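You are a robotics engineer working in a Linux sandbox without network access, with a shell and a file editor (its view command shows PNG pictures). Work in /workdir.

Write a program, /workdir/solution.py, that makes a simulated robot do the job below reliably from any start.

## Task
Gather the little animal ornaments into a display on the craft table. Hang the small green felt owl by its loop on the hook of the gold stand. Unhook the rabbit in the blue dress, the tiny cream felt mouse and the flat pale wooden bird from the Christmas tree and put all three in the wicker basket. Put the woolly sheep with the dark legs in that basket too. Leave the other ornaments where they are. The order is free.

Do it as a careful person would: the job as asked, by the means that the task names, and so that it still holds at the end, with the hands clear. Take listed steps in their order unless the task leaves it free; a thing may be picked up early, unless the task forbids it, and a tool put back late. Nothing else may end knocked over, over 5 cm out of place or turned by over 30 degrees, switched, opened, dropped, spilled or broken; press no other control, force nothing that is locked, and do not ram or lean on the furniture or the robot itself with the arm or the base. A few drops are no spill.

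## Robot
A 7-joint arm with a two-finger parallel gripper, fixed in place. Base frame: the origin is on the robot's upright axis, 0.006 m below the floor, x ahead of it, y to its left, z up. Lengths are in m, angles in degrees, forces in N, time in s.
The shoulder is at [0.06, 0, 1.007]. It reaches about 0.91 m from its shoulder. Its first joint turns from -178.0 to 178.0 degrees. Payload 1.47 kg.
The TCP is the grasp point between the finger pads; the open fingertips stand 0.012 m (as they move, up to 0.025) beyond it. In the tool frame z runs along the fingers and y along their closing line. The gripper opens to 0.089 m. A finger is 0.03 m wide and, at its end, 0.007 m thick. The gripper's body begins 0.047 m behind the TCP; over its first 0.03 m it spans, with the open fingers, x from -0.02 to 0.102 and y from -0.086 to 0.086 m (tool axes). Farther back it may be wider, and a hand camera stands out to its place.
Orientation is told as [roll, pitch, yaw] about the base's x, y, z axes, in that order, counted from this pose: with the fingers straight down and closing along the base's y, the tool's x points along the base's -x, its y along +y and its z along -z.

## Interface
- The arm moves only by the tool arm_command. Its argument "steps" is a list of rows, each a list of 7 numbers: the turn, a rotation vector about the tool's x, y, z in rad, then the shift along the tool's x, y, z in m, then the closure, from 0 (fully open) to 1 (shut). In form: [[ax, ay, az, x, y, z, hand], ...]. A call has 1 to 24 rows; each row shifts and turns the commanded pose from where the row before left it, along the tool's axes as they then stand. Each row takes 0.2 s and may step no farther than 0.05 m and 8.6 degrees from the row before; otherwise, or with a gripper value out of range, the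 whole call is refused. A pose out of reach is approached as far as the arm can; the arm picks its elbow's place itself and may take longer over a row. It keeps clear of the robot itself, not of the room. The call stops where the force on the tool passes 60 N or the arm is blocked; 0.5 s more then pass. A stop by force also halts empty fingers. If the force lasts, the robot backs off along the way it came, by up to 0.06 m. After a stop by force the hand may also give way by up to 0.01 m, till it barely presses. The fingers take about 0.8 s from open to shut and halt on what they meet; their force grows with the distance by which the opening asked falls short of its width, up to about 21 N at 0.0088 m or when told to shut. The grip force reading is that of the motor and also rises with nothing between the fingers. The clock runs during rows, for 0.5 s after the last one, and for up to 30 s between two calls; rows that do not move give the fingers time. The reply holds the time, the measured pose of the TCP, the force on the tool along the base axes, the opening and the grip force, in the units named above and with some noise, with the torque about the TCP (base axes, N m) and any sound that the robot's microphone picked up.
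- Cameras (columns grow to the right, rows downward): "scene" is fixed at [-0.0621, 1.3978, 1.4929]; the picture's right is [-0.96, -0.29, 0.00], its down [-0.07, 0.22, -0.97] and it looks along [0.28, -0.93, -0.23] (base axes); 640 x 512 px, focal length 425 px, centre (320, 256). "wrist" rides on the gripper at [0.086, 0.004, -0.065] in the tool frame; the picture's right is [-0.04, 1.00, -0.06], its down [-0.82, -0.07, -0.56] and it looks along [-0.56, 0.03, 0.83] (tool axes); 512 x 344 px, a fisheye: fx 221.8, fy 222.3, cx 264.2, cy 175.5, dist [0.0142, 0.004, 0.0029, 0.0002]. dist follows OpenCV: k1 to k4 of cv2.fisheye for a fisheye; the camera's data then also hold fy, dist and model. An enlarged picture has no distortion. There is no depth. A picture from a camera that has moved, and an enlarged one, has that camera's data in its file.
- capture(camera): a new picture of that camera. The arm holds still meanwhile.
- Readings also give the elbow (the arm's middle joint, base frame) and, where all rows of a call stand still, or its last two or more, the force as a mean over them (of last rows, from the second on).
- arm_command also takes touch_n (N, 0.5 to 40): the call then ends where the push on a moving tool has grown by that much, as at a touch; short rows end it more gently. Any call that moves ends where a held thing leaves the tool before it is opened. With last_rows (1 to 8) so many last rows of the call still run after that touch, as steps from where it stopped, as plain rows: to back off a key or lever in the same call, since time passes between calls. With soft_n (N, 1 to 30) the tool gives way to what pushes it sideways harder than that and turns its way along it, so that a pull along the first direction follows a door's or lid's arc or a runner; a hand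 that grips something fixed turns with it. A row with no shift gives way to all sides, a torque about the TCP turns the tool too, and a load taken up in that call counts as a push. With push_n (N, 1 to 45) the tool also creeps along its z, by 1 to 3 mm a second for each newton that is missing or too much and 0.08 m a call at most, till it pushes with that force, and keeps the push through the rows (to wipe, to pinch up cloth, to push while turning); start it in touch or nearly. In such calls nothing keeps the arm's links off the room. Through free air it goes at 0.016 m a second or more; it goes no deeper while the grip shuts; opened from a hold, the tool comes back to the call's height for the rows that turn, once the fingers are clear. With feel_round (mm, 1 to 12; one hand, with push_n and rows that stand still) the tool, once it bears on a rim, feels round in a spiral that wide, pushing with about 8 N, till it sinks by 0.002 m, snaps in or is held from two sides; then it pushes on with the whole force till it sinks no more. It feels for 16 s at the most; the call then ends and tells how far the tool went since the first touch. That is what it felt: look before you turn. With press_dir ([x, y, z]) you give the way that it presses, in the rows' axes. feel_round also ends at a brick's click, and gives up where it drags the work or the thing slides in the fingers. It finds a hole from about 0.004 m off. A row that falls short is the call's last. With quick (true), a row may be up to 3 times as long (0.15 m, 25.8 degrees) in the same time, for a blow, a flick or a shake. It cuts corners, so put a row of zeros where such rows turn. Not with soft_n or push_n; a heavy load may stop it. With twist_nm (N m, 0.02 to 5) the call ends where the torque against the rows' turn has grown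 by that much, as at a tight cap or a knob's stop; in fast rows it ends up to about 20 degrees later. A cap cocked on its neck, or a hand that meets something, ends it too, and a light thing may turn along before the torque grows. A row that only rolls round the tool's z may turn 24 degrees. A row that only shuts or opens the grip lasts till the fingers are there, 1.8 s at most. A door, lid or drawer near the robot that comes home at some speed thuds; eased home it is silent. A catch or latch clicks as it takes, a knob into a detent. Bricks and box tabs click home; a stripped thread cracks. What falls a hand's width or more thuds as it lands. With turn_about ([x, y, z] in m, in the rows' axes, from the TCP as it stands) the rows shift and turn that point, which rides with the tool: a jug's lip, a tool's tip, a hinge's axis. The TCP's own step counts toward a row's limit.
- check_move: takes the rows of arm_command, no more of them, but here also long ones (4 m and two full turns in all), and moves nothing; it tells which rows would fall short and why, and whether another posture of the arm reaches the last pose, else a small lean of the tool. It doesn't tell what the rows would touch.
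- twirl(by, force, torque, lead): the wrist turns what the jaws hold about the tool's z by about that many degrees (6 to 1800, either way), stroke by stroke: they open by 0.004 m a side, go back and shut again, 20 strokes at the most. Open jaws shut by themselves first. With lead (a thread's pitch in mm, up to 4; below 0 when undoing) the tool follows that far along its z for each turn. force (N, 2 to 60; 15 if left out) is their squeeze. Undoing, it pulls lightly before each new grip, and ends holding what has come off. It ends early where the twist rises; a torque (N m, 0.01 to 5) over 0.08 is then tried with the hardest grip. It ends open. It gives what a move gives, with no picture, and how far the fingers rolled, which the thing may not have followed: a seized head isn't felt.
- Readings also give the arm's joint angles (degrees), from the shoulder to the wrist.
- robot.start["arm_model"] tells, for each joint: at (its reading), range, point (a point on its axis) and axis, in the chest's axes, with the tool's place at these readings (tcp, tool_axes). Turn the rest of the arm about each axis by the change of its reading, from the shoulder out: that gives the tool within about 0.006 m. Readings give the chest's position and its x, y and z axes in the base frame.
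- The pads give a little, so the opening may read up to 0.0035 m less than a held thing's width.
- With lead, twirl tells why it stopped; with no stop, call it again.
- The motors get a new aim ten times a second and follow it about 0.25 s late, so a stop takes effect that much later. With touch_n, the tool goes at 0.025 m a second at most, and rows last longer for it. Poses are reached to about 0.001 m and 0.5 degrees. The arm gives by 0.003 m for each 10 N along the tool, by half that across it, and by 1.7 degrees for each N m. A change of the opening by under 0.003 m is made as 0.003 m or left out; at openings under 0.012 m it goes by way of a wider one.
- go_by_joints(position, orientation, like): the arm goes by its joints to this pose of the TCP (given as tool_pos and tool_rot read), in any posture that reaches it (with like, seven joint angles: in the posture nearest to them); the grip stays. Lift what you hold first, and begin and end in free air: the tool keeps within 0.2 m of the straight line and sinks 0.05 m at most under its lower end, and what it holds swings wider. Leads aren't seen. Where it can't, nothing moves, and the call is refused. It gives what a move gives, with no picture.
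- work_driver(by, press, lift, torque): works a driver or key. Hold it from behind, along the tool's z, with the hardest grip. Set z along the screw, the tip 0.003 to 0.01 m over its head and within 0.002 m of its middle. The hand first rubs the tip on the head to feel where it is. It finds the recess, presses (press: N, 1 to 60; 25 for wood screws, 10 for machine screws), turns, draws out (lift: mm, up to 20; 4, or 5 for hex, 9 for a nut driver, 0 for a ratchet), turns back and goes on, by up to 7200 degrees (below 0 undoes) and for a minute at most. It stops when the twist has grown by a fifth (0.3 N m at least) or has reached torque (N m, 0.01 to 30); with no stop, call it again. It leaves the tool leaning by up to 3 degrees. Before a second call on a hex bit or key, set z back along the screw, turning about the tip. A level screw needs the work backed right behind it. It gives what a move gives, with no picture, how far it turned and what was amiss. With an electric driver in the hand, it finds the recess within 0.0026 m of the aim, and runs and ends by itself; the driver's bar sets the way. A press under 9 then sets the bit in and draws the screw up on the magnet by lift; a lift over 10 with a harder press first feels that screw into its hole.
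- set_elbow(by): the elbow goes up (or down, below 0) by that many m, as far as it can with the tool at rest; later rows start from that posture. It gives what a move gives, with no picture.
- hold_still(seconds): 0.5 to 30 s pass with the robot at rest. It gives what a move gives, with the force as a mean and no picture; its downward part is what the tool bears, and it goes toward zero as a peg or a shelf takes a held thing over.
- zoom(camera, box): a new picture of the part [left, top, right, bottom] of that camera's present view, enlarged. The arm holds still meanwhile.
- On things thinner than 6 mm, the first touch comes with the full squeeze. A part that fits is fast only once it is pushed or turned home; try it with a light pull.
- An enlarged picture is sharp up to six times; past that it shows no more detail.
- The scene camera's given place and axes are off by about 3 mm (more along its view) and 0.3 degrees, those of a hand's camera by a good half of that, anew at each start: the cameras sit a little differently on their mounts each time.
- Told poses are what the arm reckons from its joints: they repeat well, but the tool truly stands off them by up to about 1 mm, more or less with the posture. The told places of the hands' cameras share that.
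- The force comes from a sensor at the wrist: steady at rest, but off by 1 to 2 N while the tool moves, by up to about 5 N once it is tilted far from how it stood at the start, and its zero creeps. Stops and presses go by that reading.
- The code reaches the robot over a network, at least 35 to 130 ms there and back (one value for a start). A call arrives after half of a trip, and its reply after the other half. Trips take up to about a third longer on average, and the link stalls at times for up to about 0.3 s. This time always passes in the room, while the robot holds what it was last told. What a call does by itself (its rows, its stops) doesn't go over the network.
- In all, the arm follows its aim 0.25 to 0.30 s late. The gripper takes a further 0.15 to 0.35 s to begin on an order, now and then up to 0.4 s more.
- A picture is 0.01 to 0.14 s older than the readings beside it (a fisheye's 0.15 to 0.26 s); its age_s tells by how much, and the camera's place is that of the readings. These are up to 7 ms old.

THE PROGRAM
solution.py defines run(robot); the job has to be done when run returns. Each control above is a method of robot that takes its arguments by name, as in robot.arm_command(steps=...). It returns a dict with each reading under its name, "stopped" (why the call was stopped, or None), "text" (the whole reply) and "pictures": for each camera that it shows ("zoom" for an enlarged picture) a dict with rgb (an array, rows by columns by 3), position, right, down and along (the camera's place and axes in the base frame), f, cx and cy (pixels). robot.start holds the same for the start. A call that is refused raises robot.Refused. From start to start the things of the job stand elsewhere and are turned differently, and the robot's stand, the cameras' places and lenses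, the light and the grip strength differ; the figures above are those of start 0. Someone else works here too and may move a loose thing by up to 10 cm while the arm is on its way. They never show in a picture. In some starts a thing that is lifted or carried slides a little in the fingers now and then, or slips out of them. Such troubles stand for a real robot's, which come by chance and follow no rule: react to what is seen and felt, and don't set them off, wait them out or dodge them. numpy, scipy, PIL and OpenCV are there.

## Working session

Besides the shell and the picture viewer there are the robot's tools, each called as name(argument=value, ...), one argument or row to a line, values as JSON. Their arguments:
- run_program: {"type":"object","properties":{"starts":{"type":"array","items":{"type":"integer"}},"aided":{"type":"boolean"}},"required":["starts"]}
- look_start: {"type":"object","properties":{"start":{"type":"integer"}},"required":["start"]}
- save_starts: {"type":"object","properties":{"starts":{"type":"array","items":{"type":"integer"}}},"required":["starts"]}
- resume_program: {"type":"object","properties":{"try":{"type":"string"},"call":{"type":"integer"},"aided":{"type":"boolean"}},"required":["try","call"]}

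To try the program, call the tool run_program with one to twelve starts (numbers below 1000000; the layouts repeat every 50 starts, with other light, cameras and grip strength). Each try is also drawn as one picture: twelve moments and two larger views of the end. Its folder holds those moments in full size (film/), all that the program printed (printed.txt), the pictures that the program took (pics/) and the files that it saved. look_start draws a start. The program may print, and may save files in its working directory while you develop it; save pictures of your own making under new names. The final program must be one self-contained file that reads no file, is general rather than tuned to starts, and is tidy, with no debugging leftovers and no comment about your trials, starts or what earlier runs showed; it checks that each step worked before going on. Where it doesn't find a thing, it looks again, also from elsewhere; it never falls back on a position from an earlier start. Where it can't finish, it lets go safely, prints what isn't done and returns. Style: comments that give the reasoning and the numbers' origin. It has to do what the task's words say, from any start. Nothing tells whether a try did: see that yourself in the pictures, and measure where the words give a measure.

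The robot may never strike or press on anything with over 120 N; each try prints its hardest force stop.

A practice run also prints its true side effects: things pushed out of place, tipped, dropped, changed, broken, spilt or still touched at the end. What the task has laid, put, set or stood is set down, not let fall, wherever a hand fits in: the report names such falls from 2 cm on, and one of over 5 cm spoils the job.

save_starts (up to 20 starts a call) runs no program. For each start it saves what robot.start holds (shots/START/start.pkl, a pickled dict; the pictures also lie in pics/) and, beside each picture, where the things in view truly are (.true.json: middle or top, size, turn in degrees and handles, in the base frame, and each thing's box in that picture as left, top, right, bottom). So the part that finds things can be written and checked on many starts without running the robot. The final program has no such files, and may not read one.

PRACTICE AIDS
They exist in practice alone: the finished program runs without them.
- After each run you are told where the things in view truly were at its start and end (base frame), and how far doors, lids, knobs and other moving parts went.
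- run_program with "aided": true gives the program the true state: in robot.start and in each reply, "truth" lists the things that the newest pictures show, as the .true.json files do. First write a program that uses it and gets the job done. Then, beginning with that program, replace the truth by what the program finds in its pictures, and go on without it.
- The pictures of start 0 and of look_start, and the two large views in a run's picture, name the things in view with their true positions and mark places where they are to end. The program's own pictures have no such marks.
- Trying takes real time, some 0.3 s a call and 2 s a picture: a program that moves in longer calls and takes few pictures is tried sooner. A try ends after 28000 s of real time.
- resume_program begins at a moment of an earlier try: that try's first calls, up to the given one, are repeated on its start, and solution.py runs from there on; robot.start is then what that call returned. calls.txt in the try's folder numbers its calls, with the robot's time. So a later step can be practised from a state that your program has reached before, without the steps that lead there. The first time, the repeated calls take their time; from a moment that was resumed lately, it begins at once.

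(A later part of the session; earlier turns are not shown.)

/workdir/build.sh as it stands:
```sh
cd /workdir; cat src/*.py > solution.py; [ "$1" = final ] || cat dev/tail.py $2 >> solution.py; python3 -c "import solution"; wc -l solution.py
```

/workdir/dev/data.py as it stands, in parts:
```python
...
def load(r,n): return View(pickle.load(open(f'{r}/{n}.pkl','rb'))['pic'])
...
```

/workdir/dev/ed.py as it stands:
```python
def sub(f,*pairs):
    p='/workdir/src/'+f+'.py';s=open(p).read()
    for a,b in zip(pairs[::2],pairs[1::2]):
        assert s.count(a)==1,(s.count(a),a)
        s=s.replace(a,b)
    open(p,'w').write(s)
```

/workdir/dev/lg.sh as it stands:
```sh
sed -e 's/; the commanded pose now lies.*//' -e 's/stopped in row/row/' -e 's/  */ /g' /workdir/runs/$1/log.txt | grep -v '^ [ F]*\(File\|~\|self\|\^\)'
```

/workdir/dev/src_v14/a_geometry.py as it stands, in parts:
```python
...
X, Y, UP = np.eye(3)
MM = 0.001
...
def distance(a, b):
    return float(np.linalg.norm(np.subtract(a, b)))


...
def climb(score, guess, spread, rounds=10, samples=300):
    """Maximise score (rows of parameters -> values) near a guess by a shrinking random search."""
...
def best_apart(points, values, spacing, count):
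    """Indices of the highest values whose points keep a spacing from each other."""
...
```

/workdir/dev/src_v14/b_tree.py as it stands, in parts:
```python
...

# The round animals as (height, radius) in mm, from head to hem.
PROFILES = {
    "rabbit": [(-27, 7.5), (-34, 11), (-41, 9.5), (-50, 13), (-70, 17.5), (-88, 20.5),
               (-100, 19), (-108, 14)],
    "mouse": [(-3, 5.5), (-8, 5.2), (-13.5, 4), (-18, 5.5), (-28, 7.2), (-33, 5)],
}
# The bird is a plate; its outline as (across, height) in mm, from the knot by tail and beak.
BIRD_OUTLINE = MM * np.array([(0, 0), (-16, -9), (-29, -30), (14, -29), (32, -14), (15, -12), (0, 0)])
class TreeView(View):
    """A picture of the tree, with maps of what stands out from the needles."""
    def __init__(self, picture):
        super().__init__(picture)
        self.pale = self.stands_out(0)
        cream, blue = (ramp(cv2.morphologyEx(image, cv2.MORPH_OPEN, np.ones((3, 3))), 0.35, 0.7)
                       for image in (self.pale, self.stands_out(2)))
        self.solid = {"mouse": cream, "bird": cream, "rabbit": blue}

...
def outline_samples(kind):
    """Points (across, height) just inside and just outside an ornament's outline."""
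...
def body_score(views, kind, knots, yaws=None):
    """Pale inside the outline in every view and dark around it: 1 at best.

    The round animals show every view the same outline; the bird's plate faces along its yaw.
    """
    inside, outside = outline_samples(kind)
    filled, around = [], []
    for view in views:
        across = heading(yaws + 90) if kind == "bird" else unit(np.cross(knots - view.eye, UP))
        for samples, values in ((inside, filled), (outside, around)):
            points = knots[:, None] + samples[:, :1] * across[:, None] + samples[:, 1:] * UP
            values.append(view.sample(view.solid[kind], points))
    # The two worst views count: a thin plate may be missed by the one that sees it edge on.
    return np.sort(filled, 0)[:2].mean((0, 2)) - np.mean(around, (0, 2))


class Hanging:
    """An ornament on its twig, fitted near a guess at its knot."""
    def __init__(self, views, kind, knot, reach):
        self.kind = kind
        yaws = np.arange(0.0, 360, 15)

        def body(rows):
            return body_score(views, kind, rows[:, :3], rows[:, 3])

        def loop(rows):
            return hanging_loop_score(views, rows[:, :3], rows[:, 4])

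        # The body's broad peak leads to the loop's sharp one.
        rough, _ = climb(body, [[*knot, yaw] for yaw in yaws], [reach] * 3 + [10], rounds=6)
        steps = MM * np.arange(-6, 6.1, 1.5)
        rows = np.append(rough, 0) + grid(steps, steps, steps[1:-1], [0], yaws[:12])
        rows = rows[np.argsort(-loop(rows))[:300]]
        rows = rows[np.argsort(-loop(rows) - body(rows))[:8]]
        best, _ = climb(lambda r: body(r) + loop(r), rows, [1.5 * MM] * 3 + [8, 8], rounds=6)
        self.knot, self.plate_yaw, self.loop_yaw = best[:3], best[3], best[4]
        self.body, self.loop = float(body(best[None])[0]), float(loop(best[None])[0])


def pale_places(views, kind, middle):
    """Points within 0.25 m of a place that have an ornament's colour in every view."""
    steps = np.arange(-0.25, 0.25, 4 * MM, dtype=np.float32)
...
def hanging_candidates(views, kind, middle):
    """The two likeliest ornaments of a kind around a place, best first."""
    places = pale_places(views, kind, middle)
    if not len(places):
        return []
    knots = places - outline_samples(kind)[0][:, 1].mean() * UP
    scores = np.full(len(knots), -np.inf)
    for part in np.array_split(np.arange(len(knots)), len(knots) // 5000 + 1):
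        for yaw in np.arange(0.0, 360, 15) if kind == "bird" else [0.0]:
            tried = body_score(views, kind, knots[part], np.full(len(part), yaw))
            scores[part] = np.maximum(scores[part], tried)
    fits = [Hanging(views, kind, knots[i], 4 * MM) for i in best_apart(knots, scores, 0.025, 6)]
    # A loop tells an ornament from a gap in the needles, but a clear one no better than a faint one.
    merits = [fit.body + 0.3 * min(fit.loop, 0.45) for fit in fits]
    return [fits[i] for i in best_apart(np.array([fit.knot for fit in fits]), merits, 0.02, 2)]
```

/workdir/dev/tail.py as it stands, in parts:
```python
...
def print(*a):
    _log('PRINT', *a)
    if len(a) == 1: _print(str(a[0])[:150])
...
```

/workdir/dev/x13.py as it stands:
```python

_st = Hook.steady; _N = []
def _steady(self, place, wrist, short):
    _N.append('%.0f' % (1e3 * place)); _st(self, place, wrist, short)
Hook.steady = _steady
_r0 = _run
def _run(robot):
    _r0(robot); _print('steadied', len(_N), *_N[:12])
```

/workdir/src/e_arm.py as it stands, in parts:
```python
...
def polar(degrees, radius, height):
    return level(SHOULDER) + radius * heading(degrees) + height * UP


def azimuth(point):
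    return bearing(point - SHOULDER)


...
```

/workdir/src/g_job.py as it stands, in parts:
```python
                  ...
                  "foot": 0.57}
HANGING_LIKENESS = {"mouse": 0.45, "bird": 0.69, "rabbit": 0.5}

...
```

```bash
cd /workdir; sh dev/lg.sh 117_start97 | cut -c1-190 | grep -B9 -A8 'PRINT The owl: it slipped'; for s in 47 97 147 197 247 297; do echo == $s; sh dev/lg.sh 117_start$s | grep -E "Hanging.*bird|robot's body|raise_elbow" | cut -c1-170; done
```

```text
 FIT Lying fit:owl/1 likeness=0.73 middle=[ 0.413 -0.045 0.777] yaw=264.22 origin=[ 0.41 -0.07 0.777]
256 pick_up:1442 t456 [ 0.412 -0.043 0.833] [-16 -9 10 151 2 37 89] [-0.1 -0.1 -0.3] 0.058 0.1
257 pick_up:1444 t459 [ 0.412 -0.042 0.781] [-17 1 10 153 -1 26 91] [ 0.1 -0.3 -0.3] 0.058 0.1 row 12: TOUCH
258 pick_up:1450 t459 [ 0.412 -0.042 0.786] [-17 0 10 153 0 27 91] [ 0.1 -0.2 -0.3] 0.058 0.0
259 take:824 t461 [ 0.413 -0.042 0.786] [-17 0 10 153 0 27 90] [ 0. -0.2 -0.3] 0.0175 22.0
260 take:825 t462 [ 0.413 -0.042 0.786] [-17 0 10 153 0 27 90] [ 0.2 -0.2 -0.3] 0.0175 21.9
261 pick_up:1453 t463 [ 0.412 -0.043 0.833] [-16 -9 10 151 2 37 89] [ 0.1 -0.2 -0.3] 0.0175 22.1
262 pick_up:1453 t465 [ 0.414 -0.042 0.903] [-16 -17 9 145 3 52 89] [ 0.1 -0.1 -0.5] 0.0175 21.6
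263 approach:1088 t468 [0.398 0. 0.919] [ 4 -30 -4 156 -3 44 3] [-0.2 -0.1 -0.1] 0.0 16.4 heard: thud row 13: the held thing left the tool; the commanded pose is now the measured one
PRINT The owl: it slipped from the fingers.
264 to_table:1249 t470 [0.474 0.067 1.22 ] [ 9 -4 0 79 0 105 0] [ 0.5 0. -0.6] 0.0 16.6
265 untwist:860 t471 [0.475 0.067 1.22 ] [ 9 -4 0 78 0 105 0] [ 0. -0.1 -0.3] 0.0 16.6
266 set_down:1507 t473 [0.475 0.067 1.219] [ 9 -30 0 115 0 66 0] [ 0.3 -0.5 0.3] 0.0 16.1
268 set_down:1510 t476 [0.52 0.331 0.931] [ 15 22 24 97 -10 64 96] [-0.2 -0.1 -0.4] 0.0 16.1
269 set_down:1512 t481 [0.521 0.329 0.812] [ 17 31 21 104 -14 48 99] [ 0. -0.2 -0.2] 0.0 16.0
270 set_down:1512 t483 [0.52 0.33 0.784] [ 18 34 20 105 -16 44 100] [-0.3 -0.5 0.7] 0.0 15.9 row 8: TOUCH
271 set_down:1513 t485 [0.521 0.33 0.785] [ 18 34 20 104 -16 44 100] [ 0.1 -0.2 1.9] 0.0199 0.0
272 set_down:1513 t487 [0.521 0.33 0.784] [ 18 34 20 105 -16 44 100] [ 0. -0.2 -0.2] 0.04 0.1
--
309 pick_up:1436 t548 [0.332 0.04 0.903] [ 26 -38 -18 160 -13 57 -59] [-0.1 -0.1 -0.3] 0.058 0.1
 FIT Lying fit:owl/1 likeness=0.8 middle=[0.329 0.041 0.777] yaw=76.76 origin=[0.335 0.065 0.777]
311 pick_up:1442 t552 [0.33 0.038 0.833] [ 26 -27 -21 166 -14 41 -60] [-0.2 -0.1 -0.5] 0.058 0.0
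312 pick_up:1444 t555 [0.331 0.039 0.781] [ 28 -15 -23 168 -13 26 -62] [-0.7 0.3 2. ] 0.058 0.0 row 13: TOUCH
313 pick_up:1450 t556 [0.331 0.04 0.786] [ 28 -16 -23 168 -13 28 -61] [ 0. -0.1 -0.4] 0.058 0.0
314 take:824 t558 [0.331 0.04 0.786] [ 28 -16 -23 168 -13 28 -61] [-0.1 0.1 0.3] 0.0175 21.9
315 take:825 t559 [0.331 0.04 0.786] [ 28 -16 -23 168 -13 28 -61] [-0.1 0.1 0.3] 0.0175 22.0
316 pick_up:1453 t560 [0.33 0.037 0.832] [ 26 -27 -20 166 -14 41 -60] [ 0. -0.3 -0.5] 0.0211 12.8
317 pick_up:1453 t561 [0.33 0.038 0.84 ] [ 26 -29 -20 165 -14 43 -60] [-0.2 -0.1 -0.5] 0.0 18.3 heard: thud row 1: the held thing left the tool; the commanded pose is now the measured one
PRINT The owl: it slipped from the fingers.
318 to_table:1249 t564 [0.475 0.067 1.22 ] [ 17 -4 -7 79 -1 105 1] [-0.1 -0.2 -0.4] 0.0 18.4 heard: thud
319 untwist:860 t565 [0.475 0.067 1.219] [ 17 -4 -7 79 -1 105 1] [-0.1 -0.1 -0.4] 0.0 17.4
320 set_down:1507 t566 [0.474 0.066 1.22 ] [ 16 -30 -5 115 -4 66 3] [ 0.1 -0.4 0.4] 0.0 17.9
322 set_down:1510 t569 [0.52 0.34 0.929] [22 22 17 95 -7 64 95] [ 0.1 0. -0.4] 0.0 18.1
323 set_down:1512 t574 [0.52 0.339 0.809] [ 24 31 15 103 -10 48 96] [ 0. -0.2 -0.4] 0.0 17.3
324 set_down:1512 t576 [0.52 0.339 0.784] [ 24 34 14 103 -11 45 97] [-0.4 -0.3 0.5] 0.0 17.9 row 7: TOUCH
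325 set_down:1513 t578 [0.52 0.339 0.785] [ 24 34 14 103 -11 45 97] [-0.8 -0.6 2. ] 0.0196 0.1
326 set_down:1513 t580 [0.52 0.339 0.784] [ 24 34 14 103 -11 44 97] [-0.1 -0.2 -0.3] 0.0396 0.1
== 47
 FIT Hanging bird/4 kind=bird knot=[ 0.211 -0.574 1.587] plate_yaw=332.96 loop_yaw=117.36 body=0.59 loop=0.82
 FIT Hanging bird/4 kind=bird knot=[ 0.088 -0.515 1.388] plate_yaw=164.43 loop_yaw=130.73 body=0.56 loop=0.52
 FIT Hanging kind=bird knot=[ 0.201 -0.557 1.586] plate_yaw=0.08 loop_yaw=109.31 body=0.64 loop=0.49
129 look_at_hanging:1544 t235 [ 0.102 -0.383 1.341] [ -23 -70 -24 141 -102 54 70] [ 0.2 -0.1 0.4] 0.0884 0.0 stops so far: 1 row 1: the arm was blocked (arm near the robo
130 raise_elbow:839 t236 [ 0.102 -0.383 1.341] [ -12 -75 -25 142 -106 64 68] [ 0.2 -0.2 0.4] 0.0884 0.0 stops so far: 1
 FIT Hanging kind=bird knot=[ 0.091 -0.514 1.389] plate_yaw=162.77 loop_yaw=128.78 body=0.74 loop=0.93
252 raise_elbow:839 t443 [0.395 0.001 0.918] [ 1 -31 -1 157 0 44 0] [ 0.1 -0.1 0.3] 0.0163 20.0 out of reach, approached as far as the arm can: row 1 stops so far: 1
== 97
 FIT Hanging bird/4 kind=bird knot=[ 0.211 -0.559 1.585] plate_yaw=62.12 loop_yaw=98.19 body=0.61 loop=0.42
 FIT Hanging bird/4 kind=bird knot=[ 0.008 -0.759 1.476] plate_yaw=303.45 loop_yaw=138.26 body=0.65 loop=0.03
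 FIT Hanging kind=bird knot=[ 0.211 -0.568 1.586] plate_yaw=317.77 loop_yaw=116.05 body=0.61 loop=0.88
 FIT Hanging bird/4 kind=bird knot=[ 0.09 -0.508 1.389] plate_yaw=164.61 loop_yaw=126.12 body=0.82 loop=0.43
 FIT Hanging bird/4 kind=bird knot=[ 0.211 -0.561 1.585] plate_yaw=258.86 loop_yaw=123.47 body=0.7 loop=0.54
 FIT Hanging kind=bird knot=[ 0.09 -0.51 1.388] plate_yaw=162.1 loop_yaw=129.42 body=0.8 loop=0.86
== 147
 FIT Hanging bird/4 kind=bird knot=[ 0.215 -0.571 1.584] plate_yaw=-19.27 loop_yaw=126.58 body=0.64 loop=0.62
 FIT Hanging bird/4 kind=bird knot=[ 0.128 -0.635 1.716] plate_yaw=180.87 loop_yaw=58.36 body=0.57 loop=0.08
 FIT Hanging kind=bird knot=[ 0.214 -0.567 1.584] plate_yaw=290.5 loop_yaw=119.46 body=0.58 loop=0.88
 FIT Hanging kind=bird knot=[ 0.127 -0.624 1.71 ] plate_yaw=190.56 loop_yaw=135.36 body=0.36 loop=0.76
 FIT Hanging bird/4 kind=bird knot=[ 0.092 -0.512 1.386] plate_yaw=164.58 loop_yaw=129.8 body=0.78 loop=0.6
 FIT Hanging bird/4 kind=bird knot=[ 0.213 -0.563 1.584] plate_yaw=262.07 loop_yaw=118.53 body=0.67 loop=0.55
 FIT Hanging kind=bird knot=[ 0.093 -0.511 1.387] plate_yaw=163.87 loop_yaw=131.04 body=0.79 loop=0.93
270 raise_elbow:839 t519 [0.399 0.002 0.919] [ 6 -30 -5 156 -4 44 3] [0.1 0.2 0. ] 0.0163 23.6 out of reach, approached as far as the arm can: row 1
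== 197
 FIT Hanging bird/4 kind=bird knot=[ 0.211 -0.571 1.583] plate_yaw=77.96 loop_yaw=111.94 body=0.63 loop=0.45
 FIT Hanging bird/4 kind=bird knot=[ 0.007 -0.753 1.474] plate_yaw=303.0 loop_yaw=105.16 body=0.74 loop=0.03
 FIT Hanging kind=bird knot=[ 0.214 -0.568 1.583] plate_yaw=315.8 loop_yaw=120.94 body=0.57 loop=0.74
 FIT Hanging bird/4 kind=bird knot=[ 0.219 -0.578 1.584] plate_yaw=169.61 loop_yaw=140.12 body=0.63 loop=0.53
 FIT Hanging bird/4 kind=bird knot=[ 0.095 -0.518 1.384] plate_yaw=171.48 loop_yaw=137.05 body=0.62 loop=0.42
 FIT Hanging kind=bird knot=[ 0.095 -0.516 1.386] plate_yaw=172.86 loop_yaw=135.52 body=0.68 loop=0.89
 FIT Hanging bird/4 kind=bird knot=[ 0.21 -0.57 1.583] plate_yaw=77.25 loop_yaw=119.94 body=0.62 loop=0.5
 FIT Hanging bird/4 kind=bird knot=[ 0.008 -0.755 1.474] plate_yaw=300.68 loop_yaw=101.79 body=0.62 loop=0.03
 FIT Hanging kind=bird knot=[ 0.214 -0.569 1.583] plate_yaw=317.35 loop_yaw=119.76 body=0.59 loop=0.86
 FIT Hanging bird/4 kind=bird knot=[ 0.209 -0.566 1.583] plate_yaw=-26.27 loop_yaw=108.07 body=0.66 loop=0.51
 FIT Hanging bird/4 kind=bird knot=[ 0.007 -0.746 1.477] plate_yaw=303.15 loop_yaw=106.92 body=0.74 loop=0.03
 FIT Hanging kind=bird knot=[ 0.215 -0.568 1.584] plate_yaw=323.02 loop_yaw=117.6 body=0.59 loop=0.86
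 FIT Hanging bird/4 kind=bird knot=[ 0.096 -0.521 1.385] plate_yaw=167.7 loop_yaw=131.26 body=0.75 loop=0.41
 FIT Hanging bird/4 kind=bird knot=[ 0.215 -0.575 1.585] plate_yaw=164.4 loop_yaw=130.79 body=0.63 loop=0.62
 FIT Hanging kind=bird knot=[ 0.098 -0.52 1.385] plate_yaw=163.69 loop_yaw=129.89 body=0.75 loop=0.88
481 raise_elbow:839 t850 [0.388 0. 0.918] [ 2 -33 -2 158 -2 45 1] [ 0.4 0.4 -0.1] 0.016 27.6 out of reach, approached as far as the arm can: row 1
== 247
 FIT Hanging bird/4 kind=bird knot=[ 0.207 -0.562 1.585] plate_yaw=161.83 loop_yaw=124.18 body=0.64 loop=0.53
 FIT Hanging bird/4 kind=bird knot=[ 0.092 -0.514 1.388] plate_yaw=168.5 loop_yaw=130.79 body=0.55 loop=0.44
 FIT Hanging kind=bird knot=[ 0.214 -0.571 1.583] plate_yaw=122.86 loop_yaw=116.19 body=0.6 loop=0.89
 FIT Hanging bird/4 kind=bird knot=[ 0.091 -0.515 1.387] plate_yaw=164.64 loop_yaw=131.32 body=0.79 loop=0.57
 FIT Hanging bird/4 kind=bird knot=[ 0.21 -0.568 1.585] plate_yaw=342.84 loop_yaw=130.99 body=0.65 loop=0.63
 FIT Hanging kind=bird knot=[ 0.092 -0.515 1.386] plate_yaw=163.24 loop_yaw=128.1 body=0.79 loop=0.93
260 raise_elbow:839 t485 [0.396 0.001 0.918] [ 5 -31 -5 156 -4 44 3] [ 0. -0.1 -0.3] 0.0167 28.1 out of reach, approached as far as the arm can: row 1
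== 297
 FIT Hanging bird/4 kind=bird knot=[ 0.215 -0.57 1.584] plate_yaw=-28.0 loop_yaw=113.85 body=0.6 loop=0.77
 FIT Hanging bird/4 kind=bird knot=[ 0.13 -0.639 1.717] plate_yaw=181.49 loop_yaw=163.37 body=0.59 loop=0.16
 FIT Hanging kind=bird knot=[ 0.214 -0.567 1.583] plate_yaw=314.75 loop_yaw=119.42 body=0.58 loop=0.89
 FIT Hanging kind=bird knot=[ 0.125 -0.623 1.709] plate_yaw=40.4 loop_yaw=137.89 body=0.46 loop=0.82
 FIT Hanging bird/4 kind=bird knot=[ 0.093 -0.514 1.383] plate_yaw=164.14 loop_yaw=127.53 body=0.77 loop=0.56
 FIT Hanging bird/4 kind=bird knot=[ 0.216 -0.571 1.584] plate_yaw=262.99 loop_yaw=115.88 body=0.66 loop=0.68
 FIT Hanging kind=bird knot=[ 0.093 -0.512 1.386] plate_yaw=162.32 loop_yaw=128.47 body=0.76 loop=0.93
268 raise_elbow:839 t514 [0.393 0.003 0.918] [ 5 -32 -5 157 -4 44 3] [-0.4 0. -0.3] 0.0148 27.6 out of reach, approached as far as the arm can: row 1
```

```bash
cd /workdir; cat dev/t_hang.py dev/data.py | head -70; ls runs/*/*survey_tree_w.pkl | cut -d/ -f2 | sort | uniq | wc -l; ls runs/*/*look_at_hanging_w.pkl | cut -d/ -f2 | sort | uniq | wc -l; nproc; df -h . | tail -1
```

```text
from data import *
import re,os
# sets of three close views with the fit from the log
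def sets(pattern):
    for r in sorted(glob.glob('/workdir/runs/'+pattern)):
        if not os.path.exists(r+'/log.txt'): continue
        fs=sorted(glob.glob(r+'/*find_hanging_w.pkl'))
        L=[l for l in open(r+'/log.txt') if 'FIT Hanging  kind' in l]
        for i,l in enumerate(L):
            kind=re.search(r'kind=(\w+)',l)[1];knot=np.array(re.search(r'knot=\[(.*?)\]',l)[1].split(),float)
            yield r,kind,knot,float(re.search(r'body=(\S+)',l)[1]),fs[3*i:3*i+3]
if __name__=='__main__':
    ims=[]
    for r,kind,knot,body,fs in sets('02*'):
        if (kind=='rabbit' and 0.2<body<0.39) or (kind=='mouse' and body<0.55):
            for f in fs:
                v=TreeView(pickle.load(open(f,'rb'))['pic'])
                im=v.rgb.copy();ins,outs=outline_samples(kind);ac=unit(np.cross(knot-v.eye,UP))
                for S,c in((ins,(0,255,0)),(outs,(255,0,0))):
                    for p in v.project(knot+S[:,:1]*ac+S[:,1:]*UP): cv2.circle(im,(int(p[0]),int(p[1])),3,c,-1)
                im=cv2.resize(im,(220,220),interpolation=cv2.INTER_AREA);cv2.putText(im,f'{r[-12:]} {body}',(2,12),0,0.42,(255,255,0),1);ims.append(im)
    tile(ims,9)
import glob,pickle,sys,time
for f in sorted(glob.glob('/workdir/src/*.py')): exec(compile(open(f).read(),f,'exec'))
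from PIL import Image
np.set_printoptions(precision=2,suppress=True,linewidth=200)
RUNS=sorted(glob.glob('/workdir/runs/008_start*'))+[f'/workdir/runs/007_start{s}' for s in (3,5,19)]
def load(r,n): return View(pickle.load(open(f'{r}/{n}.pkl','rb'))['pic'])
def truth(r):
    T=pickle.load(open(f'{r}/bird2.pkl','rb'))['truth'];rb=T['felt rabbit ornament']
    return T,np.array(rb['centre']),turn(UP,rb['yaw']+90)
def tile(ims,cols,name='m'):
    ims=[np.clip(i if i.ndim==3 else np.dstack([i]*3),0,255).astype(np.uint8) for i in ims]
    h=max(i.shape[0] for i in ims);w=max(i.shape[1] for i in ims)
    W=np.zeros((h*((len(ims)+cols-1)//cols),w*cols,3),np.uint8)
    for k,i in enumerate(ims): W[k//cols*h:k//cols*h+i.shape[0],k%cols*w:k%cols*w+i.shape[1]]=i
    Image.fromarray(W).save(f'/workdir/pics/{name}.png')
158
82
2
/dev/vda        252G   17G   65G  20% /
```

```bash
cd /workdir/dev; cat > t_ball.py <<'EOF'
from data import *
import re,os
PROFILES.setdefault('bauble',[(-9, 9), (-15, 14), (-22, 16), (-29, 14), (-35, 9)])
def TV(f):
    v=TreeView(pickle.load(open(f,'rb'))['pic']); v.solid['bauble']=v.solid['bird']; return v
def num(f): return int(os.path.basename(f).split('_')[0])
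def closes(pattern):
    for r in sorted(glob.glob('/workdir/runs/'+pattern)):
        if not os.path.exists(r+'/log.txt'): continue
        fs=sorted(glob.glob(r+'/*_hanging_w.pkl'),key=num); n=0
        L=open(r+'/log.txt').readlines()
        for i,l in enumerate(L):
            m=re.match(r'(\d+) ',l)
            if m: n=int(m[1])
            if 'FIT Hanging  kind' in l:
                kind=re.search(r'kind=(\w+)',l)[1];knot=np.array(re.search(r'knot=\[(.*?)\]',l)[1].split(),float)
                took=i+1<len(L) and ('unhook' in L[i+1] or any('unhook' in x for x in L[i+1:i+5]))
                g=[f for f in fs if num(f)<=n+1][-3:]
                if len(g)==3: yield r,n,kind,knot,took,g
def ball(V,knot,reach=3*MM):
    return climb(lambda r: body_score(V,'bauble',r),[knot],[reach]*3,rounds=4)[1]
if __name__=='__main__':
    for r,n,kind,knot,took,g in closes(sys.argv[1]):
        if kind!='bird': continue
        V=[TV(f) for f in g];h=Hanging(V,'bird',knot,4*MM)
        print(r.split('/')[-1],n,'TRUE' if took else 'no  ','z%.2f'%knot[2],'bird %.2f ball %.2f'%(h.body,ball(V,h.knot)),flush=True)
EOF
python3 t_ball.py '1[01]*' > /tmp/c1.txt & python3 t_ball.py '0[3-9]*' > /tmp/c2.txt; wait; cat /tmp/c1.txt /tmp/c2.txt | grep -v TRUE; cat /tmp/c1.txt /tmp/c2.txt | grep TRUE | awk '{print $6-$8, $0}' | sort -n | head -12;  cat /tmp/c1.txt /tmp/c2.txt | wc -l
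```

```text
115_start47 244 no   z1.59 bird 0.59 ball 1.00
115_start47 265 no   z1.59 bird 0.59 ball 0.98
117_start147 123 no   z1.58 bird 0.58 ball 1.00
117_start147 131 no   z1.71 bird 0.40 ball 0.46
117_start197 121 no   z1.58 bird 0.56 ball 1.00
117_start197 156 no   z1.39 bird 0.68 ball 0.44
117_start197 234 no   z1.58 bird 0.59 ball 0.99
117_start197 259 no   z1.58 bird 0.58 ball 1.00
117_start247 121 no   z1.58 bird 0.58 ball 1.00
117_start297 121 no   z1.58 bird 0.57 ball 1.00
117_start297 129 no   z1.71 bird 0.46 ball 0.44
117_start47 125 no   z1.59 bird 0.64 ball 0.93
117_start97 121 no   z1.59 bird 0.59 ball 0.98
037_start253 117 no   z1.39 bird 0.92 ball 0.53
037_start253 124 no   z1.58 bird 0.58 ball 0.96
0.21 086_start471 121 TRUE z1.38 bird 0.84 ball 0.63
0.23 036_start229 119 TRUE z1.40 bird 0.85 ball 0.62
0.23 037_start258 117 TRUE z1.38 bird 0.88 ball 0.65
0.24 086_start462 121 TRUE z1.39 bird 0.82 ball 0.58
0.26 036_start225 118 TRUE z1.40 bird 0.86 ball 0.60
0.26 037_start277 197 TRUE z1.40 bird 0.86 ball 0.60
0.26 045_start414 158 TRUE z1.38 bird 0.85 ball 0.59
0.26 117_start297 151 TRUE z1.39 bird 0.76 ball 0.50
0.26 117_start47 135 TRUE z1.39 bird 0.74 ball 0.48
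0.27 035_start201 117 TRUE z1.38 bird 0.86 ball 0.59
0.27 094_start477 121 TRUE z1.40 bird 0.83 ball 0.56
0.28 035_start209 117 TRUE z1.39 bird 0.89 ball 0.61
141
```

```bash
cd /workdir/dev; cat > t_ball2.py <<'EOF'
from t_ball import *
def surveys(pattern,kind='bird'):
    for r,n,k,knot,took,g in closes(pattern):
        if k!=kind or not took: continue
        fs=[f for f in sorted(glob.glob(r+'/*survey_tree_w.pkl'),key=num) if num(f)<n]
        if len(fs)%7: continue
        for i in range(0,len(fs),7):
            yield r,num(fs[i+6]),knot,fs[i+3:i+7]
if __name__=='__main__':
  for r,n,knot,fs in surveys(sys.argv[1]):
    V=[TV(f) for f in fs]; mid=polar(azimuth(V[0].eye)-5,0.56,1.52);kind='bird'
    places = pale_places(V, kind, mid)
    knots = places - outline_samples(kind)[0][:, 1].mean() * UP
    scores = np.full(len(knots), -np.inf)
    for part in np.array_split(np.arange(len(knots)), len(knots) // 5000 + 1):
        for yaw in np.arange(0.0, 360, 15):
            scores[part] = np.maximum(scores[part], body_score(V, kind, knots[part], np.full(len(part), yaw)))
    fits = [Hanging(V, kind, knots[i], 4 * MM) for i in best_apart(knots, scores, 0.025, 10)]
    t=Hanging(V,kind,knot,2*MM)
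    print(r.split('/')[-1],n,'true %.2f/%.2f/%.2f |'%(t.body,t.loop,ball(V,t.knot)),*['%s%.2f/%.2f/%.2f'%('*' if distance(f.knot,knot)<0.02 else '',f.body,f.loop,ball(V,f.knot)) for f in fits],flush=True)
EOF
python3 t_ball2.py '11[57]*' > /tmp/s1.txt & python3 t_ball2.py '111*' > /tmp/s2.txt; wait; cat /tmp/s1.txt /tmp/s2.txt | sed 's/0\././g'
```

```text
115_start47 148 true .31/.31/.25 | .53/.32/.73 .43/.41/.73 .54/.24/.41 .45/.10/.12 .44/.04/.39 .45/.08/.08 .45/.10/.07 .43/.11/.11 .46/.16/.64 .39/.11/.21
115_start47 214 true .62/.41/.29 | .50/.60/.94 *.63/.41/.29 .62/.52/.91 .50/.06/.13 .48/.10/.08 .50/.07/.16 .59/.16/.58 .45/.08/.14 .45/.10/.12 .46/.12/.11
115_start47 238 true .43/.41/.28 | .60/.41/.96 .62/.09/.41 .50/.30/.85 .49/.08/.26 .48/.03/.38 .46/.05/.11 .46/.12/.21 *.43/.41/.28 .45/.10/.22 .45/.08/.25
115_start47 259 true .56/.48/.29 | .56/.74/.98 .51/.73/.98 .50/.04/.47 .47/.10/.20 *.55/.47/.29 .45/.08/.15 .41/.12/.08 .45/.09/.12 .45/.09/.28 .47/.10/.20
115_start47 336 true .66/.58/.30 | .55/.72/.96 .46/.50/.96 *.66/.58/.30 .53/.09/.16 .49/.08/.12 .47/.08/.16 .57/.71/.96 .43/.09/.17 .43/.07/.12 .43/.06/.07
115_start97 63 true .51/.41/.29 | .59/.64/.95 .71/.03/.60 .71/.02/.60 .57/.54/.95 *.51/.41/.29 .69/.02/.59 .54/.65/.95 .43/.07/.18 .19/.49/.45 .42/.08/.16
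115_start97 133 true .68/.54/.31 | .57/.61/.92 .67/.05/.49 .58/.62/.92 .66/.05/.49 *.68/.54/.30 .48/.06/.14 .66/.05/.49 .48/.06/.14 .42/.07/.09 .41/.08/.04
117_start147 65 true .55/.42/.30 | .62/.63/.96 .59/.62/.96 .56/.08/.33 *.55/.43/.30 .52/.03/.41 .49/.04/.33 .48/.04/.23 .62/.61/.96 .48/.04/.42 .45/.10/.20
117_start147 146 true .79/.60/.36 | *.79/.59/.36 .66/.69/.89 .66/.69/.89 .62/.67/.89 .56/.11/.75 .44/.05/.38 .42/.07/.48 .43/.07/.34 .40/.10/.29 .39/.05/.21
117_start197 63 true .53/.38/.29 | .74/.03/.60 .63/.55/.96 .74/.03/.60 .72/.03/.61 *.54/.38/.29 .65/.31/.95 .62/.55/.96 .59/.03/.58 .42/.07/.18 .29/.49/.42
117_start197 140 true .62/.42/.31 | .57/.52/.84 .59/.04/.46 .64/.37/.83 *.62/.43/.31 .60/.03/.47 .64/.50/.83 .43/.03/.23 .57/.02/.45 .41/.05/.40 .42/.08/.32
117_start197 228 true .33/.27/.28 | .56/.49/.96 .48/.34/.36 .58/.39/.96 .58/.02/.52 .48/.02/.29 .62/.03/.52 .56/.49/.96 .46/.03/.26 *.34/.31/.28 .41/.02/.25
117_start197 253 true .56/.35/.29 | .73/.03/.57 .64/.66/.94 .64/.48/.94 .73/.02/.59 .73/.03/.57 *.56/.35/.29 .63/.03/.60 .57/.66/.94 .42/.07/.11 .43/.05/.41
117_start197 345 true .75/.41/.36 | *.75/.41/.36 .63/.62/.82 .62/.04/.46 .62/.64/.82 .58/.09/.74 .62/.04/.47 .46/.04/.27 .46/.07/.34 .45/.05/.47 .42/.07/.41
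117_start247 63 true .55/.44/.31 | .64/.53/.97 .59/.63/.98 .47/.05/.41 *.55/.44/.31 .47/.06/.22 .45/.05/.40 .42/.11/.14 .63/.53/.98 .50/.06/.43 .42/.09/.21
117_start247 136 true .80/.57/.34 | *.79/.57/.34 .65/.71/.95 .55/.50/.95 .64/.60/.95 .58/.11/.66 .39/.16/.39 .39/.06/.24 .39/.05/.41 .43/.05/.31 .37/.16/.25
117_start297 63 true .56/.51/.29 | .61/.78/.99 .65/.37/.97 .58/.18/.34 *.55/.51/.29 .55/.03/.47 .50/.04/.30 .61/.78/.99 .50/.04/.30 .54/.04/.46 .48/.03/.47
117_start297 144 true .77/.56/.37 | *.77/.56/.37 .65/.68/.93 .66/.68/.93 .58/.07/.74 .60/.05/.74 .64/.65/.93 .43/.05/.39 .42/.11/.41 .40/.07/.29 .40/.06/.49
117_start47 69 true .56/.52/.29 | .59/.84/.98 *.56/.52/.29 .60/.84/.98 .46/.05/.45 .57/.07/.36 .45/.10/.19 .44/.11/.12 .44/.12/.17 .46/.09/.13 .46/.09/.20
117_start97 63 true .51/.25/.28 | .55/.55/.90 .64/.04/.56 .64/.03/.56 .63/.03/.56 .53/.24/.63 .57/.38/.90 .46/.17/.40 .41/.06/.21 *.51/.25/.28 .41/.08/.17
117_start97 140 true .80/.44/.33 | *.82/.43/.33 .70/.54/.87 .63/.04/.50 .60/.62/.87 .58/.09/.69 .65/.46/.87 .62/.03/.50 .61/.03/.50 .59/.09/.70 .43/.05/.27
111_start465 64 true .85/.58/.44 | *.85/.59/.44 .64/.83/.97 .64/.84/.97 .49/.08/.26 .47/.09/.25 .53/.06/.40 .48/.04/.25 .43/.05/.33 .42/.04/.58 .42/.09/.21
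111_start515 64 true .77/.38/.43 | *.77/.38/.43 .70/.29/.96 .66/.40/.96 .49/.33/.39 .52/.03/.37 .55/.03/.37 .43/.04/.23 .53/.24/.92 .42/.06/.07 .42/.02/.17
111_start517 63 true .86/.47/.45 | *.86/.47/.45 .59/.58/.90 .61/.31/.87 .55/.05/.45 .54/.05/.28 .55/.05/.45 .53/.04/.47 .62/.52/.90 .54/.04/.31 .43/.05/.41
111_start518 63 true .82/.58/.39 | *.82/.58/.39 .66/.82/.97 .64/.82/.97 .55/.05/.49 .48/.11/.23 .44/.04/.49 .53/.06/.49 .69/.39/.89 .34/.32/.38 .48/.11/.23
111_start519 63 true .70/.44/.35 | .58/.55/.93 *.71/.44/.34 .51/.04/.43 .48/.09/.27 .58/.22/.83 .64/.46/.93 .46/.07/.45 .28/.53/.36 .38/.01/.19 .38/.07/.40
111_start520 63 true .87/.35/.46 | *.87/.35/.46 .69/.41/.82 .61/.03/.47 .50/.06/.27 .62/.41/.82 .60/.04/.46 .60/.04/.48 .41/.07/.20 .50/.06/.30 .40/.09/.52
111_start521 64 true .86/.43/.47 | *.86/.43/.47 .63/.70/.94 .55/.05/.46 .52/.09/.32 .55/.69/.94 .59/.28/.87 .52/.07/.48 .46/.07/.58 .51/.10/.32 .53/.05/.42
111_start525 64 true .79/.47/.41 | *.78/.48/.41 .64/.73/.91 .54/.06/.43 .52/.07/.32 .55/.73/.91 .65/.45/.90 .54/.08/.30 .50/.06/.46 .38/.13/.55 .53/.07/.45
111_start551 63 true .91/.49/.45 | *.91/.49/.45 .64/.55/.91 .58/.02/.46 .59/.03/.43 .50/.35/.41 .64/.30/.86 .61/.55/.91 .55/.01/.41 .55/.26/.46 .55/.03/.39
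111_start553 103 true .79/.50/.37 | .61/.73/.97 *.78/.50/.37 .58/.05/.51 .69/.27/.94 .61/.71/.97 .45/.08/.14 .43/.08/.54 .38/.09/.36 .40/.12/.14 .38/.05/.52
111_start560 65 true .97/.60/.56 | *.97/.60/.56 .71/.78/.91 .62/.43/.90 *.89/.45/.56 .70/.78/.91 *.96/.46/.55 .52/.11/.30 .51/.05/.48 .50/.09/.31 .48/.04/.18
111_start562 63 true .96/.50/.51 | *.96/.49/.51 .66/.62/.94 *.94/.47/.49 .59/.04/.51 .40/.60/.43 .66/.63/.94 .54/.05/.52 .52/.04/.19 .52/.07/.34 .52/.03/.47
```

```bash
cd /workdir/dev; cat > t_ball3.py <<'EOF'
from t_ball2 import *
for kind in ('mouse','rabbit','bird'):
    S=[];C=[]
    for r,n,knot,fs in surveys(sys.argv[1],kind):
        V=[TV(f) for f in fs];t=Hanging(V,kind,knot,2*MM);S.append((t.body,t.loop,t.body-ball(V,t.knot)))
    if kind!='bird':
      for r,n,k,knot,took,g in closes(sys.argv[1]):
        if k==kind and took:
            V=[TV(f) for f in g];t=Hanging(V,kind,knot,2*MM);C.append((t.body,t.loop,t.body-ball(V,t.knot)))
    for name,A in (('survey',S),('close',C)):
        if A: print(kind,name,len(A),*['%s %s'%(w,np.sort(np.array(A)[:,i])[:5]) for i,w in enumerate(('body','loop','over ball'))],flush=True)
EOF
python3 t_ball3.py '1[01]*' > /tmp/s1.txt & python3 t_ball3.py '0[4-9]*' > /tmp/s2.txt; wait; cat /tmp/s1.txt /tmp/s2.txt
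```

```text
mouse survey 20 body [0.41 0.53 0.6  0.63 0.64] loop [0.39 0.43 0.45 0.45 0.45] over ball [0.02 0.14 0.18 0.23 0.26]
mouse close 20 body [0.62 0.63 0.63 0.63 0.64] loop [0.57 0.6  0.61 0.67 0.67] over ball [0.12 0.14 0.15 0.17 0.17]
rabbit survey 33 body [0.51 0.52 0.54 0.56 0.57] loop [0.02 0.02 0.23 0.23 0.25] over ball [0.14 0.2  0.24 0.28 0.29]
rabbit close 20 body [0.58 0.58 0.6  0.6  0.61] loop [0.62 0.66 0.66 0.68 0.72] over ball [0.16 0.17 0.18 0.18 0.22]
bird survey 33 body [0.31 0.33 0.43 0.51 0.51] loop [0.25 0.27 0.31 0.35 0.35] over ball [0.05 0.06 0.16 0.22 0.23]
mouse survey 52 body [0.44 0.46 0.48 0.5  0.51] loop [0.28 0.34 0.35 0.36 0.39] over ball [0.18 0.19 0.22 0.23 0.25]
mouse close 52 body [0.6  0.6  0.6  0.61 0.62] loop [0.54 0.7  0.71 0.72 0.74] over ball [0.11 0.11 0.12 0.13 0.13]
rabbit survey 51 body [0.57 0.58 0.59 0.61 0.61] loop [0.11 0.21 0.24 0.28 0.29] over ball [0.09 0.14 0.17 0.19 0.21]
rabbit close 50 body [0.58 0.62 0.62 0.63 0.65] loop [0.54 0.57 0.6  0.61 0.61] over ball [0.13 0.16 0.16 0.17 0.17]
bird survey 53 body [0.7  0.72 0.73 0.73 0.74] loop [0.29 0.31 0.31 0.31 0.34] over ball [0.28 0.3  0.34 0.34 0.36]
```

```bash
cd /workdir/dev; python3 - <<'EOF'
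from ed import *
sub('b_tree',
'# The round animals as (height, radius) in mm, from head to hem.',
'# The round ornaments as (height, radius) in mm, from head to hem.',
'''(-28, 7.2), (-33, 5)],
''','''(-28, 7.2), (-33, 5)],
    "bauble": [(-9, 9), (-15, 14), (-22, 16), (-29, 14), (-35, 9)],
''',
'self.solid = {"mouse": cream, "bird": cream, "rabbit": blue}',
'self.solid = {"mouse": cream, "bird": cream, "bauble": cream, "rabbit": blue}',
'''        self.body, self.loop = float(body(best[None])[0]), float(loop(best[None])[0])
''','''        self.body, self.loop = float(body(best[None])[0]), float(loop(best[None])[0])
        # A pale bauble fills much of an animal's outline, but fits its own clearly better.
        if climb(lambda knots: body_score(views, "bauble", knots), self.knot, 3 * MM, rounds=4)[1] > self.body + 0.08:
            self.body = 0.0
''',
'best_apart(knots, scores, 0.025, 6)]','best_apart(knots, scores, 0.025, 10)]',
'The round animals show every view','The round ones show every view')
sub('b_tree','''        if climb(lambda knots: body_score(views, "bauble", knots), self.knot, 3 * MM, rounds=4)[1] > self.body + 0.08:
''','''        _, bauble = climb(lambda knots: body_score(views, "bauble", knots), self.knot, 3 * MM, rounds=4)
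        if bauble > self.body + 0.08:
''')
sub('g_job','"bird": 0.69, "rabbit": 0.5}','"bird": 0.62, "rabbit": 0.5}')
EOF
cat > t_ball4.py <<'EOF'
from t_ball2 import *
R={}
for r,n,k,knot,took,g in closes(sys.argv[1]):
    V=[TV(f) for f in g]
    for kind in ('bird','mouse','rabbit'):
        if kind!=k or not took: R.setdefault((k if took else 'z%.1f'%knot[2],kind),[]).append(Hanging(V,kind,knot,8*MM).body)
for key,v in R.items(): print('%s taken for %s'%key,len(v),np.sort(v)[::-1][:5])
EOF
python3 t_ball4.py '11*' > /tmp/s1.txt & python3 t_ball4.py '0[89]*' > /tmp/s2.txt; wait; cat /tmp/s1.txt /tmp/s2.txt
```

```text
mouse taken for bird 20 [0.49 0.44 0.43 0.42 0.41]
mouse taken for rabbit 20 [0.19 0.14 0.13 0.   0.  ]
bird taken for mouse 20 [0. 0. 0. 0. 0.]
bird taken for rabbit 20 [0.26 0.26 0.24 0.21 0.21]
rabbit taken for bird 20 [0.41 0.39 0.39 0.38 0.37]
rabbit taken for mouse 20 [0.56 0.53 0.52 0.51 0.51]
z1.6 taken for bird 10 [0. 0. 0. 0. 0.]
z1.6 taken for mouse 10 [0. 0. 0. 0. 0.]
z1.6 taken for rabbit 10 [0.36 0.34 0.3  0.28 0.27]
z1.7 taken for bird 2 [0.45 0.  ]
z1.7 taken for mouse 2 [0.5 0. ]
z1.7 taken for rabbit 2 [0. 0.]
z1.4 taken for bird 1 [0.68]
z1.4 taken for mouse 1 [0.]
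z1.4 taken for rabbit 1 [0.]
mouse taken for bird 24 [0.51 0.46 0.43 0.41 0.39]
mouse taken for rabbit 24 [0.19 0.   0.   0.   0.  ]
bird taken for mouse 24 [0. 0. 0. 0. 0.]
bird taken for rabbit 24 [0.28 0.24 0.23 0.22 0.22]
rabbit taken for bird 22 [0.45 0.38 0.38 0.38 0.37]
rabbit taken for mouse 22 [0.56 0.55 0.54 0.53 0.51]
```

```bash
cd /workdir/dev; cat > t_ball5.py <<'EOF'
from t_ball2 import *
R={}
for r,n,k,knot,took,g in closes(sys.argv[1]):
    V=[TV(f) for f in g]
    h=Hanging(V,k,knot,8*MM)
    R.setdefault((k,took),[]).append((round(h.body,2),round(h.loop,2),r.split('/')[-1]))
for key,v in R.items(): print(key,len(v),sorted(v,reverse=not key[1])[:7])
EOF
python3 t_ball5.py '0[12]*' > /tmp/s1.txt 2>&1 & python3 t_ball5.py '03*' > /tmp/s2.txt 2>&1; wait; cat /tmp/s1.txt /tmp/s2.txt
```

```text
('mouse', True) 20 [(0.52, 0.59, '025_start113'), (0.52, 0.69, '019_start64'), (0.56, 0.67, '025_start119'), (0.56, 0.75, '019_start2'), (0.58, 0.8, '025_start117'), (0.62, 0.77, '029_start107'), (0.62, 0.79, '029_start118')]
('bird', True) 20 [(0.84, 0.69, '025_start106'), (0.86, 0.68, '029_start116'), (0.88, 0.85, '025_start117'), (0.9, 0.85, '019_start64'), (0.9, 0.85, '025_start111'), (0.9, 0.88, '025_start100'), (0.91, 0.64, '025_start101')]
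('rabbit', True) 31 [(0.53, 0.83, '025_start119'), (0.61, 0.79, '025_start111'), (0.62, 0.86, '025_start111'), (0.63, 0.61, '027_start117'), (0.64, 0.7, '029_start122'), (0.64, 0.77, '029_start107'), (0.67, 0.65, '019_start53')]
('rabbit', False) 9 [(0.67, 0.51, '025_start119'), (0.59, 0.48, '025_start111'), (0.22, 0.15, '025_start117'), (0.22, 0.15, '025_start117'), (0.04, 0.2, '025_start117'), (0.03, 0.19, '025_start117'), (0.03, 0.16, '025_start119')]
('mouse', True) 55 [(0.56, 0.8, '035_start214'), (0.58, 0.76, '035_start102'), (0.58, 0.87, '036_start226'), (0.59, 0.8, '031_start117'), (0.59, 0.81, '036_start224'), (0.6, 0.54, '036_start215'), (0.6, 0.71, '036_start228')]
('bird', True) 54 [(0.86, 0.68, '037_start277'), (0.86, 0.79, '035_start201'), (0.86, 0.89, '036_start225'), (0.87, 0.78, '035_start116'), (0.87, 0.78, '035_start209'), (0.87, 0.85, '031_start117'), (0.87, 0.85, '036_start224')]
('rabbit', True) 57 [(0.58, 0.71, '038_start302'), (0.59, 0.64, '037_start262'), (0.61, 0.78, '038_start303'), (0.63, 0.75, '038_start307'), (0.63, 0.77, '038_start310'), (0.63, 0.84, '035_start102'), (0.64, 0.55, '031_start111')]
('bird', False) 2 [(0.94, 0.79, '037_start253'), (0.0, 0.76, '037_start253')]
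```

```bash
cd /workdir; cp -r src dev/src_v15; sh build.sh dev dev/x13.py
```

```text
1766 solution.py
```

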